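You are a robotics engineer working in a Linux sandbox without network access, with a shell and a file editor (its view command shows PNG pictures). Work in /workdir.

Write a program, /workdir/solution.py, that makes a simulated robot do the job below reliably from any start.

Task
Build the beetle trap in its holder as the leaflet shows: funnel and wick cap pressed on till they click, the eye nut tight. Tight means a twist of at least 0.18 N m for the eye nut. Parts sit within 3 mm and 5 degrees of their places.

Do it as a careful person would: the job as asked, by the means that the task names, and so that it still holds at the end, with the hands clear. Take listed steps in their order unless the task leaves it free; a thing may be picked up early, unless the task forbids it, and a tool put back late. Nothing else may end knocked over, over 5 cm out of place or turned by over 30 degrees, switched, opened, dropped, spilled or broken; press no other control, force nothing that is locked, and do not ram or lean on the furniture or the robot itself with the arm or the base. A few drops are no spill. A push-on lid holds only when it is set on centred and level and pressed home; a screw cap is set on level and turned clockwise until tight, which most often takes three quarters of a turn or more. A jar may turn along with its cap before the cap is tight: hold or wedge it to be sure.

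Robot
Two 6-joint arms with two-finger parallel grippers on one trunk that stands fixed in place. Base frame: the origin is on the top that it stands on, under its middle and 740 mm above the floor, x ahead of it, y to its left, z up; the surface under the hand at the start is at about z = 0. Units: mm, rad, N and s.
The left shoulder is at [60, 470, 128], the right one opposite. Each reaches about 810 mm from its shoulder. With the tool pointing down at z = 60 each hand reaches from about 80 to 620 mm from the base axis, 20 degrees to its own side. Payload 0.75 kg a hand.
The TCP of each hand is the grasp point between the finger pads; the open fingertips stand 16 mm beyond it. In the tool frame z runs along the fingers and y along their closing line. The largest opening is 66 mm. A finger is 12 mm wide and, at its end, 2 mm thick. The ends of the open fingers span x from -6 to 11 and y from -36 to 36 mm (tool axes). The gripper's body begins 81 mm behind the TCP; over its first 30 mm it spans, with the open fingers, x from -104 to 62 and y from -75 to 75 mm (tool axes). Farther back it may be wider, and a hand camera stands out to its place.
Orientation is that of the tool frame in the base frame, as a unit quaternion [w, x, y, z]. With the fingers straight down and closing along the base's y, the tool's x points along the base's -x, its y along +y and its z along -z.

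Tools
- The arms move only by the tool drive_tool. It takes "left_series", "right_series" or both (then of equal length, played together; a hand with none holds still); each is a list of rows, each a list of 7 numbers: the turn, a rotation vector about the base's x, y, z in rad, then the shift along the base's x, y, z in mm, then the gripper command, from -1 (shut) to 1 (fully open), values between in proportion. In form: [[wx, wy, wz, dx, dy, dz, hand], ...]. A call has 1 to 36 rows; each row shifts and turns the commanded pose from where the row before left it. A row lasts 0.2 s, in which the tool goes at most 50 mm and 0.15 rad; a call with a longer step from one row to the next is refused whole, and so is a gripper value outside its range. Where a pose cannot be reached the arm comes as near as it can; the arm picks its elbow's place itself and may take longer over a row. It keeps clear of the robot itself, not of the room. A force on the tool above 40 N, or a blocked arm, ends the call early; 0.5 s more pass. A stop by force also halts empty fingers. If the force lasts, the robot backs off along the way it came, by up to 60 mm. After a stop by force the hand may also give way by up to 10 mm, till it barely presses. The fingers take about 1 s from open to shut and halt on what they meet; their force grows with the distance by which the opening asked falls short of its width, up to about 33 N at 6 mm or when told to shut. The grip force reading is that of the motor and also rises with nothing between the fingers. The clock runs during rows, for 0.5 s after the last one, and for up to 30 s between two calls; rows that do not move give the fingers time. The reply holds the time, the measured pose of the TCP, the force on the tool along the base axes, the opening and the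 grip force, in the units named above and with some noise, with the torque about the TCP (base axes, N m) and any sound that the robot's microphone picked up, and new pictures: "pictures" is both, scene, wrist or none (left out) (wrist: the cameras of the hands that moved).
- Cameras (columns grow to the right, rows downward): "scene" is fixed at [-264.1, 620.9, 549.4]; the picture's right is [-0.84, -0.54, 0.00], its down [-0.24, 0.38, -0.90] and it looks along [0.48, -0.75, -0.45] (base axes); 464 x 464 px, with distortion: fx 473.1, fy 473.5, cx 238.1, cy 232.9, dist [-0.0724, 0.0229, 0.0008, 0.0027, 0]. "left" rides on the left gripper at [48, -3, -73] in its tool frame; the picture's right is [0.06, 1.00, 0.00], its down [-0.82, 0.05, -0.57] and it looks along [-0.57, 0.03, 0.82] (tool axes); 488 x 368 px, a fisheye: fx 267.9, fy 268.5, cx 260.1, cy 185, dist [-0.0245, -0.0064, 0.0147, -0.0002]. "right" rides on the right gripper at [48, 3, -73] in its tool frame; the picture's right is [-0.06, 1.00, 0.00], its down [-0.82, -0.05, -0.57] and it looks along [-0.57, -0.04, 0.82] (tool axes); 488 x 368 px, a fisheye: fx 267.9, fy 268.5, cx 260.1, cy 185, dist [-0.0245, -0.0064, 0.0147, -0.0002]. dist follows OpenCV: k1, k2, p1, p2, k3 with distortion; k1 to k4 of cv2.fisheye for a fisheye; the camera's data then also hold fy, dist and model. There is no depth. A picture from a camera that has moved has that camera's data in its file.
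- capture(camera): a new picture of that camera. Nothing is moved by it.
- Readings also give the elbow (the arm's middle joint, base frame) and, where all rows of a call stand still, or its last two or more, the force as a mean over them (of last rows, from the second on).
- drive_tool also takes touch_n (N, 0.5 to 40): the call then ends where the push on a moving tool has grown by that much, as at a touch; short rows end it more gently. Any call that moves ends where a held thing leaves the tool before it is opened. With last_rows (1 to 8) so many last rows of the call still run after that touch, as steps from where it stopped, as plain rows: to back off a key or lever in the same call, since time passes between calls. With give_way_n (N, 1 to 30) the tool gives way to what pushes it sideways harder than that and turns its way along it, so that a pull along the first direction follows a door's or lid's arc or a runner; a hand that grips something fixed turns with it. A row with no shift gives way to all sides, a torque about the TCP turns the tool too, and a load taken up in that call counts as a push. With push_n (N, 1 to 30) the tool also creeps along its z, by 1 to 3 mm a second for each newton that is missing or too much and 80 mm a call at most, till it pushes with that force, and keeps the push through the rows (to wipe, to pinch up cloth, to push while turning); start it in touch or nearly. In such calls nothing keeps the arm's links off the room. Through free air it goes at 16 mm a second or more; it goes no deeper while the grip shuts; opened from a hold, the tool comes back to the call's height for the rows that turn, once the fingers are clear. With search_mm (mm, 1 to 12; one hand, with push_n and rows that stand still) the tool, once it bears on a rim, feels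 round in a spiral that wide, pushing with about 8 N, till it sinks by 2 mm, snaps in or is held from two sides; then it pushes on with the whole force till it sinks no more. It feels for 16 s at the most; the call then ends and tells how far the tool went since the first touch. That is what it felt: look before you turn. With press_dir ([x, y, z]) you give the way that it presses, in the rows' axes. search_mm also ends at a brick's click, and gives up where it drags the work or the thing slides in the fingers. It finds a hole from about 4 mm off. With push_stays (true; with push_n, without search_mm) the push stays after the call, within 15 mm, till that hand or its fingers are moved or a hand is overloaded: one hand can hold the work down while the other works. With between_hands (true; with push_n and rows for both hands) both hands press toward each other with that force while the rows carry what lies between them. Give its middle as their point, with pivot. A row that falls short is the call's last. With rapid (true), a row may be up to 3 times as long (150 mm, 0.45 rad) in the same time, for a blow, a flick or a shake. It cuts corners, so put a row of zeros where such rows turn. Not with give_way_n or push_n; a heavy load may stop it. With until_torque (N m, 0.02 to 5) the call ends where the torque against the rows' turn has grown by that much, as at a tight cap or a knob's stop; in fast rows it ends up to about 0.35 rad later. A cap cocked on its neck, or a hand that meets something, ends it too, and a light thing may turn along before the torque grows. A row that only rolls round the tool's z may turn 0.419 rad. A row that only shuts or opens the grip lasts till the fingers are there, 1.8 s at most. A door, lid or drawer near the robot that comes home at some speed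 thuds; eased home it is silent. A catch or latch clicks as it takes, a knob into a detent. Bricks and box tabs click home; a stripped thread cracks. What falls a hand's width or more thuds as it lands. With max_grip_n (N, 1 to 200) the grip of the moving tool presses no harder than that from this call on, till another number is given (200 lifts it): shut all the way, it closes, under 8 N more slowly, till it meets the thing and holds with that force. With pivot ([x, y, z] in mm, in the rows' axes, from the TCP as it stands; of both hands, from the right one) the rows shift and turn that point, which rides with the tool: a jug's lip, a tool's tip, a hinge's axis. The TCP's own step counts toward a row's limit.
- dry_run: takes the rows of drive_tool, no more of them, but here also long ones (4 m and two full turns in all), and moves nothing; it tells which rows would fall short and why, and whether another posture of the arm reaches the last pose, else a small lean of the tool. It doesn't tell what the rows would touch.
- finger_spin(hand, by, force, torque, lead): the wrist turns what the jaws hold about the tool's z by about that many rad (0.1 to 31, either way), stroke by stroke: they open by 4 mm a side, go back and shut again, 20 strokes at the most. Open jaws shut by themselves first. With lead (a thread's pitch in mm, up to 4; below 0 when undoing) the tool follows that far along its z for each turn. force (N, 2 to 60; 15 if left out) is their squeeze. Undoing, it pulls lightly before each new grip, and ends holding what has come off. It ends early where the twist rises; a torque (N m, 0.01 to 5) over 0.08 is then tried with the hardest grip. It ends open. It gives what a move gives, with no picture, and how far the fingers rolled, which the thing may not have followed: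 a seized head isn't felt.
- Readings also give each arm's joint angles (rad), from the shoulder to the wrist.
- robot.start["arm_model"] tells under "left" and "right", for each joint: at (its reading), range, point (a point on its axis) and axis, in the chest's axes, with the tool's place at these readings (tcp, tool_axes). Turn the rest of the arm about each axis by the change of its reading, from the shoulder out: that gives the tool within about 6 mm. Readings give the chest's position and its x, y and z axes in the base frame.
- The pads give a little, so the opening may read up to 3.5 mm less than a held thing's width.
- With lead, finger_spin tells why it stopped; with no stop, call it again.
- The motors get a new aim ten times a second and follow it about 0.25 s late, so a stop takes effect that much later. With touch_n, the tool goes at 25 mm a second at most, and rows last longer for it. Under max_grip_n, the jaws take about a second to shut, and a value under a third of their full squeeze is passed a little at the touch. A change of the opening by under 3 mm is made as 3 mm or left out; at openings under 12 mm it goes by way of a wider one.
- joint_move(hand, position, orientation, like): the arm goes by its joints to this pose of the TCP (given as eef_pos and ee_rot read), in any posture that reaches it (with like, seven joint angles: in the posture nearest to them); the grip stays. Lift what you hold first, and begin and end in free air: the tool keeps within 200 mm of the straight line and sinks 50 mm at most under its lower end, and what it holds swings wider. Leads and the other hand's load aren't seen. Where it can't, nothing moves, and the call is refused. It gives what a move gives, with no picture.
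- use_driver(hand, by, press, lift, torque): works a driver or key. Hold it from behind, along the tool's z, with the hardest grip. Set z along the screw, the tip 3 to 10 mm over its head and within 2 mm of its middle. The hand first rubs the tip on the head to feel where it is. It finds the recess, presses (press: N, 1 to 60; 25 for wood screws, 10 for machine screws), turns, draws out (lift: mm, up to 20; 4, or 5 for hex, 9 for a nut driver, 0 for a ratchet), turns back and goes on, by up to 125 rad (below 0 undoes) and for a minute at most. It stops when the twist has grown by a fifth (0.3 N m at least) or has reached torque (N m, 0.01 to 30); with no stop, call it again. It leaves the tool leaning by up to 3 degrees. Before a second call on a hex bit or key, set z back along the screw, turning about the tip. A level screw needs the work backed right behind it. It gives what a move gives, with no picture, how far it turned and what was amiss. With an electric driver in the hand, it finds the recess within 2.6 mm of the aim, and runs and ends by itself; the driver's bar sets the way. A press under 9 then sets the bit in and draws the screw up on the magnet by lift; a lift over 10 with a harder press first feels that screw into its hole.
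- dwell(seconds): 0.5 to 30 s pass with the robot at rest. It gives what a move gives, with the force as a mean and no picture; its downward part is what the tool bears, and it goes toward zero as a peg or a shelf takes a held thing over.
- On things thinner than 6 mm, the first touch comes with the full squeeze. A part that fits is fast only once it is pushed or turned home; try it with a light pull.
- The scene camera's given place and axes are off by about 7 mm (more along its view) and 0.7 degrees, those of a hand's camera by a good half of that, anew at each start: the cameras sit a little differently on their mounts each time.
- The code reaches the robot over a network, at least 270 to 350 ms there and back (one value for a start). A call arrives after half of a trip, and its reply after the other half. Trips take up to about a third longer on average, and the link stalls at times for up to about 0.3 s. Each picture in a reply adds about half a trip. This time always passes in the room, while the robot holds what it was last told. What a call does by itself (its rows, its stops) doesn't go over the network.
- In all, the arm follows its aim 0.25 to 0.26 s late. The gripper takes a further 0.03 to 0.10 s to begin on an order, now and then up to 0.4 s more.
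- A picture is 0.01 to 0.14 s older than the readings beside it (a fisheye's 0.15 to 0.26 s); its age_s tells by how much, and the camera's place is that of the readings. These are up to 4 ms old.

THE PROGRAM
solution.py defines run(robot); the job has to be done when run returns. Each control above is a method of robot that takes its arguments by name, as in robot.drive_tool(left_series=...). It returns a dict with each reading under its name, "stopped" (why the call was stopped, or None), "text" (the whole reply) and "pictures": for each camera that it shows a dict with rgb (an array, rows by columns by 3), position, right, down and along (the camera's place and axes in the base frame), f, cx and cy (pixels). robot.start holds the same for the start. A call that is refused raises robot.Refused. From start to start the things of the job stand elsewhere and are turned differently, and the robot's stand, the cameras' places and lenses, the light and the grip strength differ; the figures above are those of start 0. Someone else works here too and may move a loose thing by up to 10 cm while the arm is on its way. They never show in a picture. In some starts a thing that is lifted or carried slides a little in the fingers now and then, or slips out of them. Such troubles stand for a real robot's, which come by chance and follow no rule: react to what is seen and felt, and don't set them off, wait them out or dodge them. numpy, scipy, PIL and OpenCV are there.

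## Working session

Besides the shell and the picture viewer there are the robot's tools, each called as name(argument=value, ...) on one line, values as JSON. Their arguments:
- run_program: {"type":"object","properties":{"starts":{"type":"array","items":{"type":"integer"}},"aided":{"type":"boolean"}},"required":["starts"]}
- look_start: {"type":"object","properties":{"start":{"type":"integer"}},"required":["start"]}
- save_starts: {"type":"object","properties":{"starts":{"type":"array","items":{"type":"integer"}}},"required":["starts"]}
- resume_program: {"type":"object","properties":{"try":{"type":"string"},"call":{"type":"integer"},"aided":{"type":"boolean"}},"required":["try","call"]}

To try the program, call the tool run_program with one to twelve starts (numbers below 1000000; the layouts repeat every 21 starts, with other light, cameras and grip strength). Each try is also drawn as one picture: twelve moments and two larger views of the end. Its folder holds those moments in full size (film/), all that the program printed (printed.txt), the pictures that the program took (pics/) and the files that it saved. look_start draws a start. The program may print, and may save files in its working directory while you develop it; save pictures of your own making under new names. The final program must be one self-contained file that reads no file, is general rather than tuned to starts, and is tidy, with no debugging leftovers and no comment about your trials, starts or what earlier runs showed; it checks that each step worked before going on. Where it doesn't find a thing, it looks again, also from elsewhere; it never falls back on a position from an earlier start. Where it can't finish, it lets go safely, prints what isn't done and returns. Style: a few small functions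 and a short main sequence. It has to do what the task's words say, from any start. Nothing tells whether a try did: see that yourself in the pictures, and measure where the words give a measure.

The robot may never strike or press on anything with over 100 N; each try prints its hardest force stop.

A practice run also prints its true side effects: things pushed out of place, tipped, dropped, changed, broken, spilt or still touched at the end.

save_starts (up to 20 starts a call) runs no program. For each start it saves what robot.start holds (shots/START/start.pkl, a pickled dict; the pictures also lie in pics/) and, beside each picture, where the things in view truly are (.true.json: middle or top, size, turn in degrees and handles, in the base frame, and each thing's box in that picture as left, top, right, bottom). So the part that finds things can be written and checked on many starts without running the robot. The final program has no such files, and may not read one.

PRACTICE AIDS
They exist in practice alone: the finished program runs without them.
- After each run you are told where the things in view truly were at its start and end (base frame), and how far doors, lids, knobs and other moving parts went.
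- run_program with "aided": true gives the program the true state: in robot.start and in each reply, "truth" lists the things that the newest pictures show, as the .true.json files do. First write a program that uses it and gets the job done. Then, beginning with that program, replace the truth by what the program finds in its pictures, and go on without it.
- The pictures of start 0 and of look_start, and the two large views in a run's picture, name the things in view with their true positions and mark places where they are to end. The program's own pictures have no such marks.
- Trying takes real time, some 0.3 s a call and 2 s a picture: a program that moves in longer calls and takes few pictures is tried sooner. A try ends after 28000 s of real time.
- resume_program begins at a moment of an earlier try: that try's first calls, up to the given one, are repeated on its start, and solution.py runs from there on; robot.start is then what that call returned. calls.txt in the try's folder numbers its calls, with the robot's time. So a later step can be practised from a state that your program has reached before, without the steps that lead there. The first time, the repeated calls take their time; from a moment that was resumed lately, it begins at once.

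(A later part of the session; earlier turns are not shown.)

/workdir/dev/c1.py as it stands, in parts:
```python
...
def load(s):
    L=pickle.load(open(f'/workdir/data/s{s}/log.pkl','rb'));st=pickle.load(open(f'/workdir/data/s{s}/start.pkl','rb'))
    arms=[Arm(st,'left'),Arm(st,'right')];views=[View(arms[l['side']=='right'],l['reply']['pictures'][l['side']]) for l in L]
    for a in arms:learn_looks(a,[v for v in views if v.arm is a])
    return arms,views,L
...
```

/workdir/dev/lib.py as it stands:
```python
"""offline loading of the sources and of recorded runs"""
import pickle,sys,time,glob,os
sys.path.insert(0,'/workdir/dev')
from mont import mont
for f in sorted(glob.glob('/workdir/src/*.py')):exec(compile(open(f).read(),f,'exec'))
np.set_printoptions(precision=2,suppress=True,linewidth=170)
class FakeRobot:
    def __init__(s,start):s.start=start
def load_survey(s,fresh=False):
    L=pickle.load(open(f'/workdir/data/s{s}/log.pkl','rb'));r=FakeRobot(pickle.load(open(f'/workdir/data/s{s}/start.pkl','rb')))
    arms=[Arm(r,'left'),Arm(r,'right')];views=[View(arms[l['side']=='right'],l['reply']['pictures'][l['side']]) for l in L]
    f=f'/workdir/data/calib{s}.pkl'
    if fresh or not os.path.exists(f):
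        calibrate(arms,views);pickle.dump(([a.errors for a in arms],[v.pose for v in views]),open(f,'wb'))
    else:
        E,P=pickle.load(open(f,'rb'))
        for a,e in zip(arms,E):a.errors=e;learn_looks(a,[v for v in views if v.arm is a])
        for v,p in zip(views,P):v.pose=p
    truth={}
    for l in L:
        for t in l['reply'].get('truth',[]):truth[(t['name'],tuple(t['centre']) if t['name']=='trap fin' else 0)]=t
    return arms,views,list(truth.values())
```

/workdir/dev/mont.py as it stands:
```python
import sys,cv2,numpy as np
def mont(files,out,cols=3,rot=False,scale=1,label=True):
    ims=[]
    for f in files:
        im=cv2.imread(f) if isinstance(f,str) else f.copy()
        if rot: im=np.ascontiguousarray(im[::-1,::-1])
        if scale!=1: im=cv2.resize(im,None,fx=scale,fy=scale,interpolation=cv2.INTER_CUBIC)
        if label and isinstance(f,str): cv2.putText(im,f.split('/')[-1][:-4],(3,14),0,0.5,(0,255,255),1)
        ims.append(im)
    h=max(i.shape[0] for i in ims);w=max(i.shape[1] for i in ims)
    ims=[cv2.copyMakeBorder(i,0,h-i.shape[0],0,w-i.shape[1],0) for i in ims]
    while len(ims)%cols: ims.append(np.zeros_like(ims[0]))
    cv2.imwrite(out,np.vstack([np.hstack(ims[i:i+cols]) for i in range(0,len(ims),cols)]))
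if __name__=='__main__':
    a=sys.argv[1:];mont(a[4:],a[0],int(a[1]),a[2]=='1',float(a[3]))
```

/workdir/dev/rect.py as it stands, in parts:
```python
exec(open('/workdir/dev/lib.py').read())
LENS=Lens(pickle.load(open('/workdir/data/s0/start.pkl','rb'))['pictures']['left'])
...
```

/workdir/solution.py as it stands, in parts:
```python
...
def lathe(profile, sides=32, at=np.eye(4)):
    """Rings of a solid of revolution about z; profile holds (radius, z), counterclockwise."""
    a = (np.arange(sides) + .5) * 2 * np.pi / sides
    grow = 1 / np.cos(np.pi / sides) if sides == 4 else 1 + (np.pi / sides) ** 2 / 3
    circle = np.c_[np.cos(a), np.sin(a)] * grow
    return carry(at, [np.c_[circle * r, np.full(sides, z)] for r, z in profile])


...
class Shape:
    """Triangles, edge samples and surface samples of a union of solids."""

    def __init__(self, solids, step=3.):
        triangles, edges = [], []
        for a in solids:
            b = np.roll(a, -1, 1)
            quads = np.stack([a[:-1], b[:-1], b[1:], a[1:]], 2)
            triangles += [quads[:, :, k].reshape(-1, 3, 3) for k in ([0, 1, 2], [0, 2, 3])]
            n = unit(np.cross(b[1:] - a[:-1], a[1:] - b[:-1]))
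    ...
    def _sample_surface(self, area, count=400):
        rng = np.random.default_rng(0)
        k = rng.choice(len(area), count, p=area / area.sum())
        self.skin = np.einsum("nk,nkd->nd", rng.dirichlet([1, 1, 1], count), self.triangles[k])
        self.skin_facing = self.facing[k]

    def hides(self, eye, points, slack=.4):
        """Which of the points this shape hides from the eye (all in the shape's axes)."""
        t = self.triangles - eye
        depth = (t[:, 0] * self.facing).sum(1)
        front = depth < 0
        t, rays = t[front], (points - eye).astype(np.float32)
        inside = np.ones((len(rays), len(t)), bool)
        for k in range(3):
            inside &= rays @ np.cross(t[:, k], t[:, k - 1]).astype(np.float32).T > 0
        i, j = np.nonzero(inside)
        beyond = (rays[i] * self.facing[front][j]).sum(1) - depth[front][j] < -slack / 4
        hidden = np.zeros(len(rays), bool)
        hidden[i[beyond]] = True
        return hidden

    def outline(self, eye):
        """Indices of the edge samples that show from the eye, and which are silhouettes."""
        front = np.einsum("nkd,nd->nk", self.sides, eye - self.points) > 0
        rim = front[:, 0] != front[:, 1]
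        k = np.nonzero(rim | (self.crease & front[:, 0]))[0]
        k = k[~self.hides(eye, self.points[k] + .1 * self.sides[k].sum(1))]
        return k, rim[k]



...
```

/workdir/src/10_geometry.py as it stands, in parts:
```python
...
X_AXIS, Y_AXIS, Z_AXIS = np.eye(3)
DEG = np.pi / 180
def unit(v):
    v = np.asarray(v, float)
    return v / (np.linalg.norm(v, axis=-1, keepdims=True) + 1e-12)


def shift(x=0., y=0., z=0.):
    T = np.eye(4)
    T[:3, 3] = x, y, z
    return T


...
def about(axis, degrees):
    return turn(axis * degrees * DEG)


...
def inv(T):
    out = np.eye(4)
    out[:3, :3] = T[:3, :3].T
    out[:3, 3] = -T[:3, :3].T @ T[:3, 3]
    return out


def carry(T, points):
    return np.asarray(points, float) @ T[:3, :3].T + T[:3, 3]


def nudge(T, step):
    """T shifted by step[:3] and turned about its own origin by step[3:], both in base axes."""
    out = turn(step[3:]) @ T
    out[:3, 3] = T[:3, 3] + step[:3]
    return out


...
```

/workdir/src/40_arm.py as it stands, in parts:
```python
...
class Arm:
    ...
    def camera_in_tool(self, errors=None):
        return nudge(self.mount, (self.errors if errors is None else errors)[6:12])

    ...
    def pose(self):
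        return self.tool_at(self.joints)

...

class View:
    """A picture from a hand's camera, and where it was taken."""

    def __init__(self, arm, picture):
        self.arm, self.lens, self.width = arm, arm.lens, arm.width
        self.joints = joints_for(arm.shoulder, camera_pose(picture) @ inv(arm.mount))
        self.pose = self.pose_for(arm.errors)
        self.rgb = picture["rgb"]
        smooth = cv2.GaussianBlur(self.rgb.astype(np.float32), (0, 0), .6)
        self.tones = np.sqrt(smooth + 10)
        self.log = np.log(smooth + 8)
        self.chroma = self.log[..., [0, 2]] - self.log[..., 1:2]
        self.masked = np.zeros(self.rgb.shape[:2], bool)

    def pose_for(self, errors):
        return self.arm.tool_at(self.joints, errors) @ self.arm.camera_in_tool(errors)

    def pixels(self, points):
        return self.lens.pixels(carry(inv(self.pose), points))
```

View /workdir/m.png

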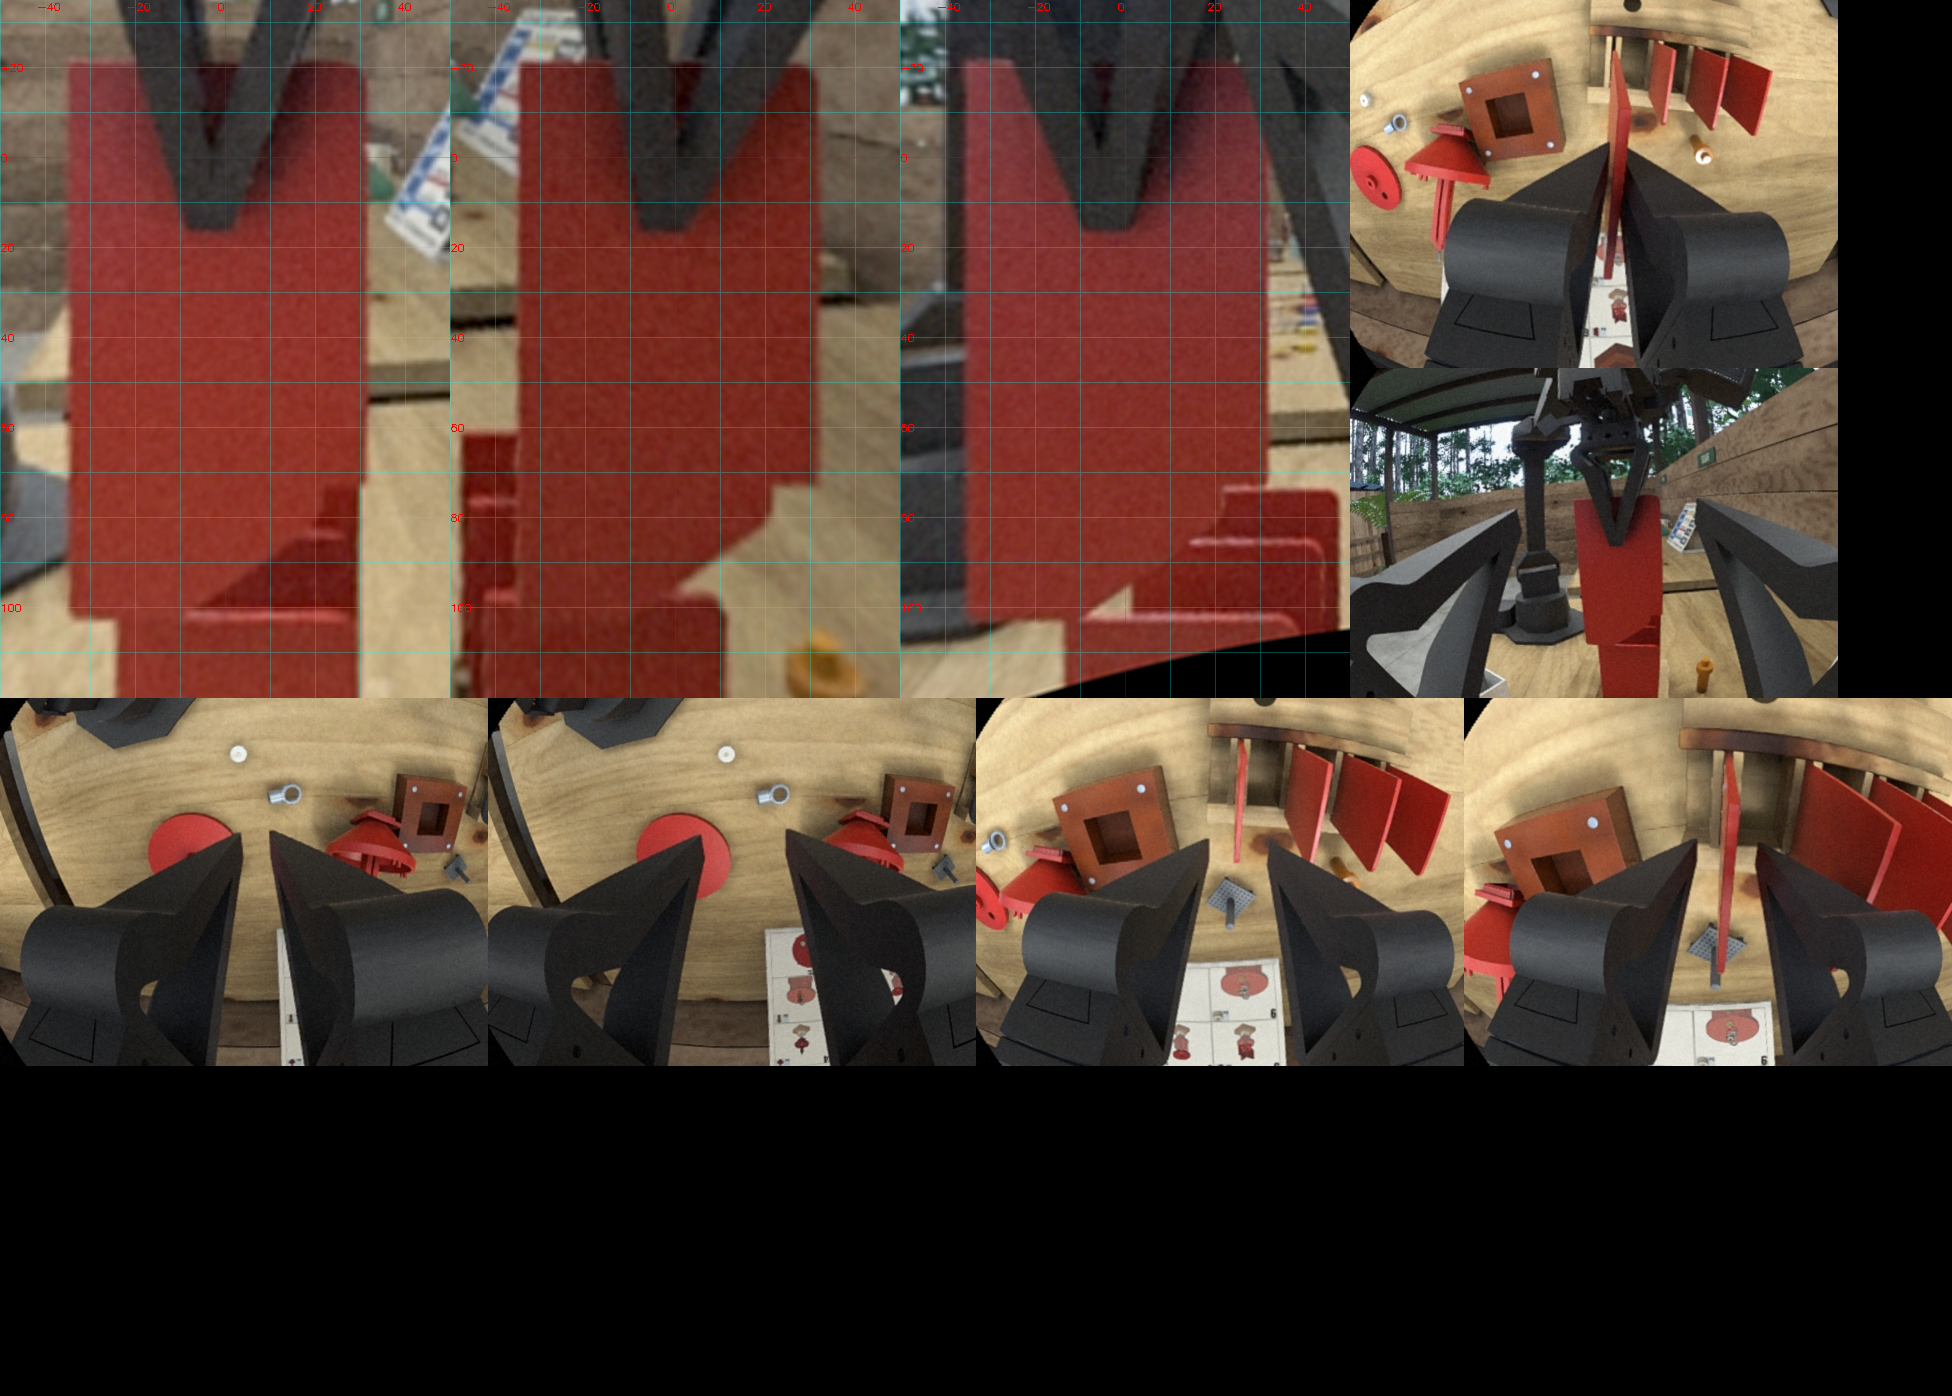

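```bash
cd /workdir && cat > src/20_shapes.py <<'E'


# ---------------------------------------------------------------- shapes

def lathe(profile, sides=32, at=np.eye(4)):
    """Rings of a solid of revolution about z; profile holds (radius, z), counterclockwise.

    With four sides it is square, and the radius is half its width.
    """
    a = (np.arange(sides) + .5) * 2 * np.pi / sides
    grow = 1 / np.cos(np.pi / sides) if sides == 4 else 1 + (np.pi / sides) ** 2 / 3
    circle = np.c_[np.cos(a), np.sin(a)] * grow
    return carry(at, [np.c_[circle * r, np.full(sides, z)] for r, z in profile])


def rod(radius, z0, z1, sides=24, at=np.eye(4)):
    return lathe([(0, z0), (radius, z0), (radius, z1), (0, z1)], sides, at)


def loft(rings, at=np.eye(4)):
    """Closes a stack of counterclockwise, star-shaped rings at both ends."""
    rings = np.array(rings, float)
    return carry(at, [0 * rings[0] + rings[0].mean(0), *rings, 0 * rings[0] + rings[-1].mean(0)])


def slab(outline, z0, z1, at=np.eye(4)):
    return loft([[(x, y, z) for x, y in outline] for z in (z0, z1)], at)


def taper(*levels, at=np.eye(4)):
    """A solid through rectangles (x0, x1, y0, y1, z), from the lowest z up."""
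    return loft([[(x0, y0, z), (x1, y0, z), (x1, y1, z), (x0, y1, z)] for x0, x1, y0, y1, z in levels], at)


def box(x0, x1, y0, y1, z0, z1, at=np.eye(4)):
    return taper((x0, x1, y0, y1, z0), (x0, x1, y0, y1, z1), at=at)


QUARTERS = [about(Z_AXIS, 90 * k) for k in range(4)]


class Shape:
    """Triangles, edge samples and surface samples of a union of solids."""

    def __init__(self, solids, step=3.):
        triangles, edges = [], []
        for a in solids:
            b = np.roll(a, -1, 1)
            quads = np.stack([a[:-1], b[:-1], b[1:], a[1:]], 2)
            triangles += [quads[:, :, k].reshape(-1, 3, 3) for k in ([0, 1, 2], [0, 2, 3])]
            n = unit(np.cross(b[1:] - a[:-1], a[1:] - b[:-1]))
            edges += [np.stack([a[1:-1], b[1:-1], n[:-1], n[1:]], 2).reshape(-1, 4, 3),
                      np.stack([b[:-1], b[1:], n, np.roll(n, -1, 1)], 2).reshape(-1, 4, 3)]
        t = np.concatenate(triangles)
        normal = np.cross(t[:, 1] - t[:, 0], t[:, 2] - t[:, 0])
        area = np.linalg.norm(normal, axis=1) / 2
        self.triangles, self.facing = t[area > 1e-6], unit(normal[area > 1e-6])
        self.middle = (t.min((0, 1)) + t.max((0, 1))) / 2
        self.radius = np.linalg.norm(t - self.middle, axis=2).max()
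        self._sample_edges(np.concatenate(edges), step)
        self._sample_surface(area[area > 1e-6], 1.7 * step)

    def _sample_edges(self, e, step):
        length = np.linalg.norm(e[:, 1] - e[:, 0], axis=1)
        bend = (e[:, 2] * e[:, 3]).sum(1)
        keep = (length > 1e-3) & (bend < .9999)
        e, length, bend = e[keep], length[keep], bend[keep]
        count = np.maximum(1, np.round(length / step)).astype(int)
        k = np.repeat(np.arange(len(e)), count)
        along = np.concatenate([(np.arange(c) + .5) / c for c in count])[:, None]
        self.points = e[k, 0] + (e[k, 1] - e[k, 0]) * along
        self.tangents = unit(e[k, 1] - e[k, 0])
        self.sides = e[k, 2:]
        self.crease = bend[k] < .8
        self.share = np.minimum(1, (length / count)[k] / step)

    def _sample_surface(self, area, cell):
        rng = np.random.default_rng(0)
        k = rng.choice(len(area), int(3 * area.sum() / cell ** 2) + 100, p=area / area.sum())
        self.skin = np.einsum("nk,nkd->nd", rng.dirichlet([1, 1, 1], len(k)), self.triangles[k])
        self.skin_facing = self.facing[k]
        cloud = np.r_[self.points[self.crease], self.skin]
        self.cloud = cloud[np.unique(np.round(cloud / cell), axis=0, return_index=True)[1]]

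    def hides(self, eye, points):
        """Which of the points this shape hides from the eye (all in the shape's axes)."""
        hidden = np.zeros(len(points), bool)
        rays, middle = points - eye, self.middle - eye
        near = np.nonzero(np.linalg.norm(np.cross(unit(rays), middle), axis=1) < self.radius)[0]
        t = self.triangles - eye
        depth = (t[:, 0] * self.facing).sum(1)
        t, facing, depth = t[depth < 0], self.facing[depth < 0], depth[depth < 0]
        rays = rays[near].astype(np.float32)
        inside = np.ones((len(rays), len(t)), bool)
        for k in range(3):
            inside &= rays @ np.cross(t[:, k], t[:, k - 1]).astype(np.float32).T > 0
        i, j = np.nonzero(inside)
        hidden[near[i[(rays[i] * facing[j]).sum(1) - depth[j] < -.1]]] = True
        return hidden

    def outline(self, eye):
        """Indices of the edge samples that show from the eye."""
        front = np.einsum("nkd,nd->nk", self.sides, eye - self.points) > 0
        k = np.nonzero((front[:, 0] != front[:, 1]) | (self.crease & front[:, 0]))[0]
        return k[~self.hides(eye, self.points[k] + .1 * self.sides[k].sum(1))]
E
cat > src/25_parts.py <<'E'


# ---------------------------------------------------------------- the parts, and the hand

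HOLDER = Shape([lathe([(0, 0), (60, 0), (60, 36), (27.7, 36), (27.7, 8), (0, 8)], 4)]
               + [rod(3.5, 36, 36.3, 12, Q @ shift(46, 46)) for Q in QUARTERS])
JAR = Shape([lathe([(0, 0), (27, 0), (27, 75), (24, 75), (24, 3), (0, 3)], 4)], 2.5)
STRAINER = Shape([rod(22.5, 7.5, 10.3, 4), rod(4.7, 10.3, 58, 16)]
                 + [rod(2.3, 0, 7.5, 4, Q @ shift(17.7, 17.7)) for Q in QUARTERS], 2.)
FUNNEL = Shape([lathe([(19, 0), (23, 0), (23, 8.5), (28.6, 8.5), (28.6, 14.5), (19, 14.5), (19, 0)], 4),
                lathe([(20, 14.5), (67.8, 60), (67.8, 72), (62.6, 72), (62.6, 60), (17, 15.5), (20, 14.5)], 40),
                rod(4.8, 24, 180, 4), rod(3, 180, 198, 12)]
               + [box(1.9, 10.3, 1.9, 10.3, 24, 168, Q) for Q in QUARTERS]
               + [box(62, 69, y, y + 3, 72, 78, Q) for Q in QUARTERS for y in (-5, 2)])
FIN = Shape([slab([(-33, 0), (-7, 0), (23.5, 23), (23.5, 29.5), (33, 29.5), (33, 121.5), (30.5, 124), (-33, 124)],
                  -1.5, 1.5, about(X_AXIS, 90))], 2.5)
ROOF = Shape([lathe([(0, 0), (78.7, 0), (78.7, 12), (16, 12), (16, 24), (0, 24)], 48),
              rod(5.2, 24, 24.05, 4), rod(9.5, 12, 12.05, 24, shift(30, -30))], 2.5)
NUT = Shape([lathe([(0, 8), (2.8, 8), (2.8, 0), (10, 0), (10, 18.5), (0, 18.5)], 24),
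             lathe([(14.3 + 3 * np.cos(a), 3 * np.sin(a)) for a in np.arange(13) * np.pi / 6], 24,
                   shift(z=33.5) @ about(X_AXIS, 90))], 1.5)
VIAL = Shape([lathe([(0, 0), (8, 0), (8, 41), (13, 41), (13, 49.5), (5.2, 49.5), (5.2, 60), (0, 60)], 24)], 1.5)
CAP = Shape([lathe([(0, 0), (11, 0), (11, 14.6), (2.7, 14.6), (2.7, 19), (0, 19)], 24)], 1.5)
RACK = Shape([box(-94, 46, -95, 95, 0, 44)], 5.)
LEAFLET = Shape([taper((-96, -92, -210, 210, 0), (92, 96, -210, 210, 265))], 8.)

FINGER_LEVELS = [(-21, 27, 5, 23, -85), (-27, 35, 4.5, 23, -66), (-24, 33, 3.5, 22.5, -48),
                 (-19, 23, 2.5, 20, -35), (-1.5, 9, 0, 1.5, 15.5)]
FINGERS = [Shape([taper(*FINGER_LEVELS)]),
           Shape([taper(*[(x0, x1, -y1, -y0, z) for x0, x1, y0, y1, z in FINGER_LEVELS])])]
PALM = Shape([box(-25, 28, -75, 75, -101, -81), box(20, 66, -12, 12, -94, -74), box(-120, -20, -23, 23, -140, -96),
              box(-40, 20, -23, 23, -140, -88), box(-42, 42, -42, 42, -240, -140)], 5.)
E
cat > src/50_fitting.py <<'E'


# ---------------------------------------------------------------- fitting shapes to pictures

class Thing:
    def __init__(self, name, shape, colour=None, pose=None):
        self.name, self.shape, self.colour, self.pose = name, shape, colour, pose

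    @property
    def middle(self):
        return carry(self.pose, self.shape.middle)

    def hides(self, eye, points):
        local = inv(self.pose)
        return self.shape.hides(carry(local, eye), carry(local, points))


def sample(image, uv):
    return cv2.remap(image, uv.astype(np.float32), None, cv2.INTER_LINEAR, borderMode=cv2.BORDER_REPLICATE)


def seen_edges(view, thing, others):
    """The thing's edge samples in plain sight: points, pixels, outward normals there, and shares."""
    eye, shape, R = view.pose[:3, 3], thing.shape, thing.pose[:3, :3]
    k = shape.outline(carry(inv(thing.pose), eye))
    points = carry(thing.pose, shape.points[k])
    free = view.shows(view.pixels(points))
    for other in others:
        if other is not thing and free.any():
            free[free] = ~other.hides(eye, points[free])
    k, points = k[free], points[free]
    uv = view.pixels(points)
    normals = unit(view.pixels(points + .1 * shape.tangents[k] @ R.T) - uv)[:, ::-1] * [1, -1]
    outward = view.pixels(points + .1 * shape.sides[k].sum(1) @ R.T) - uv
    return points, uv, normals * np.where((normals * outward).sum(1) < 0, -1, 1)[:, None], shape.share[k]


def find_edges(view, colour, uv, normals, reach):
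    """Offset of the likeliest edge along each normal, and how clear it is."""
    s = np.arange(-reach - 1, reach + 1.1, .5)
    across = uv[:, None] + normals[:, None] * s[:, None]
    along = (normals[:, ::-1] * [1, -1])[:, None]
    profile = sum(sample(view.tones, across + along * a) for a in (-1, 0, 1)) / 3
    slope = np.linalg.norm(profile[:, 2:] - profile[:, :-2], axis=2)
    before, here, after = slope[:, :-2], slope[:, 1:-1], slope[:, 2:]
    inside = sample(view.likeness(colour), across[:, 2:-2] - 1.7 * normals[:, None])
    clear = np.clip((here - .12) / .45, 0, 1) * (here >= before) * (here >= after) * (.25 + .75 * inside)
    best = np.arange(len(uv)), (clear * np.exp(-1.4 * (s[2:-2] / reach) ** 2)).argmax(1)
    fine = .25 * (before - after)[best] / np.minimum((before + after - 2 * here)[best], -1e-6)
    return s[2:-2][best[1]] + np.clip(fine, -.5, .5), clear[best]


def edge_equations(view, thing, others, reach):
    """Edge offsets, their weights, and how they change as the thing and as the camera move."""
    points, uv, normals, share = seen_edges(view, thing, others)
    if not len(points):
        return None
    offsets, clear = find_edges(view, thing.colour, uv, normals, reach)
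    g = np.array([((view.pixels(points + .01 * d) - uv) * normals).sum(1) * 100 for d in np.eye(3)]).T
    return (offsets, clear * share, np.c_[g, np.cross(points - thing.middle, g)],
            -np.c_[g, np.cross(points - view.pose[:3, 3], g)], share)


def refine(slacks, views, others=(), reaches=(6, 5, 4, 3, 2, 2), view_slack=(.4, .1)):
    """Move things till their edges lie on the pictures' edges; returns the share that does, for each.

    slacks holds for each thing how far it is likely to be off: across and up (mm), tilt and turn (degrees).
    """
    things, homes = list(slacks), [view.pose for view in views]
    sizes = np.concatenate([[a, a, up, tilt * DEG, tilt * DEG, yaw * DEG] for a, up, tilt, yaw in slacks.values()]
                           + [np.repeat([view_slack[0], view_slack[1] * DEG], 3)] * len(views))
    moved = np.zeros(len(sizes))
    for reach in reaches:
        blocks, support = [], np.zeros((len(things), 2))
        for (j, view), (i, thing) in itertools.product(enumerate(views, len(things)), enumerate(things)):
            found = edge_equations(view, thing, [*things, *others, *view.hands], reach)
            if found:
                J = np.zeros((len(found[0]), len(sizes)))
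                J[:, 6 * i:6 * i + 6], J[:, 6 * j:6 * j + 6] = found[2:4]
                blocks.append((found[0], found[1], J))
                support[i] += found[1] @ np.exp(-found[0] ** 2 / 1.5), found[4].sum()
        if not blocks:
            break
        offsets, weights, J = (np.concatenate(column) for column in zip(*blocks))
        step = np.zeros(len(sizes))
        for width in np.array([1, .7, .5, .35, .3]) * reach:
            weighted = J.T * (2 * weights / (1 + ((offsets - J @ step) / width) ** 2) ** 2)
            step = np.linalg.solve(weighted @ J + np.diag(sizes ** -2), weighted @ offsets - moved / sizes ** 2)
        moved += step
        for thing, own in zip(things, step.reshape(-1, 6)):
            thing.pose = nudge(thing.pose @ shift(*thing.shape.middle), own) @ shift(*-thing.shape.middle)
        for view, own in zip(views, step.reshape(-1, 6)[len(things):]):
            view.pose = nudge(view.pose, own)
    for view, home in zip(views, homes):
        view.pose = home
    return dict(zip(things, support[:, 0] / (support[:, 1] + 5)))
E
python3 - <<'E'
import re
p='/workdir/src/40_arm.py';s=open(p).read()
s=s.replace('''        self.masked = np.zeros(self.rgb.shape[:2], bool)
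''','''        self.masked = self.finger_mask()
        self.hands = []
        self.colours = {}

    def finger_mask(self):
        mask = np.zeros(self.rgb.shape[:2], np.uint8)
        for finger in fingers_at(inv(self.arm.camera_in_tool()), self.width):
            uv = self.lens.pixels(carry(finger.pose, finger.shape.points))
            for low, high in itertools.pairwise(level[4] for level in FINGER_LEVELS):
                band = abs(finger.shape.points[:, 2] - (low + high) / 2) < (high - low) / 2 + .1
                cv2.fillConvexPoly(mask, cv2.convexHull(uv[band].astype(np.int32)), 1)
        mask[self.rgb.max(2) < 3] = 1
        return cv2.dilate(mask, np.ones((9, 9), np.uint8)) > 0

    def shows(self, uv):
        height, width = self.masked.shape
        x, y = np.clip(uv[..., 0], 0, width - 1).astype(int), np.clip(uv[..., 1], 0, height - 1).astype(int)
        return (x > 3) & (y > 3) & (x < width - 4) & (y < height - 4) & ~self.masked[y, x]

    def likeness(self, colour):
        if colour not in self.colours:
            self.colours[colour] = np.ones(self.masked.shape, np.float32)
        return self.colours[colour]
''')
s=s.replace('''class View:''','''def fingers_at(tool, width):
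    return [Thing("finger", shape, pose=tool @ shift(y=way * width / 2)) for shape, way in zip(FINGERS, (1, -1))]


class View:''')
open(p,'w').write(s)
E
cat >> dev/lib.py <<'E'
SHAPES={'catch jar':JAR,'drain strainer':STRAINER,'trap fin':FIN,'trap roof':ROOF,'lure vial':VIAL,'trap funnel':FUNNEL,'eye nut':NUT,'wick cap':CAP}
def overlay(v,things,size=400,half=None,others=(),label='',draw=True):
    uv=[seen_edges(v,t,[*things,*others,*v.hands])[1] for t in things];al=np.vstack(uv)
    if not len(al):al=v.pixels(things[0].middle)[None]
    if half==0:al=uv[0] if len(uv[0]) else al
    c=(al.max(0)+al.min(0))/2;h=half or (al.max(0)-al.min(0)).max()*.55+6
    s=size/(2*h)*(-1 if v.pose[2,1]>0 else 1);M=np.array([[s,0,size/2-s*c[0]],[0,s,size/2-s*c[1]]])
    im=cv2.warpAffine(np.ascontiguousarray(v.rgb[...,::-1]),M,(size,size),flags=cv2.INTER_CUBIC);im=(255*(im/255.)**.75).astype(np.uint8)
    for u,col in zip(uv,itertools.cycle([(255,255,0),(0,255,0),(0,255,255),(255,128,128)])):
        for p in (u@M[:,:2].T+M[:,2])[:9999*draw]:cv2.circle(im,tuple(int(x*8) for x in p),6,col,-1,cv2.LINE_AA,3)
    cv2.putText(im,str(label),(3,14),0,.45,(0,255,255),1);return im
E
cat > t.py <<'E'
exec(open('/workdir/dev/lib.py').read())
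ims=[]
def edge(v):
    im=np.ascontiguousarray(v.rgb[...,::-1]);m=v.finger_mask().astype(np.uint8);im[cv2.dilate(m,np.ones((3,3)))>m]=(0,255,0);return im
for s in(1,6,9,13):
    arms,views,tr=load_survey(s);ims+=[edge(views[9]),edge(views[15])]
arms,views,tr=load_survey(0);L=pickle.load(open('runs/015_start0/views.pkl','rb'))
for i in(16,18,22,25):
    l=L[i];v=views[0 if l['side']=='left' else -1];v.rgb=l['rgb'];v.width=l['widths'][l['side']];ims.append(edge(v))
mont(ims,'m.png',4)
E
python3 t.py
```

```text
(no output)
```

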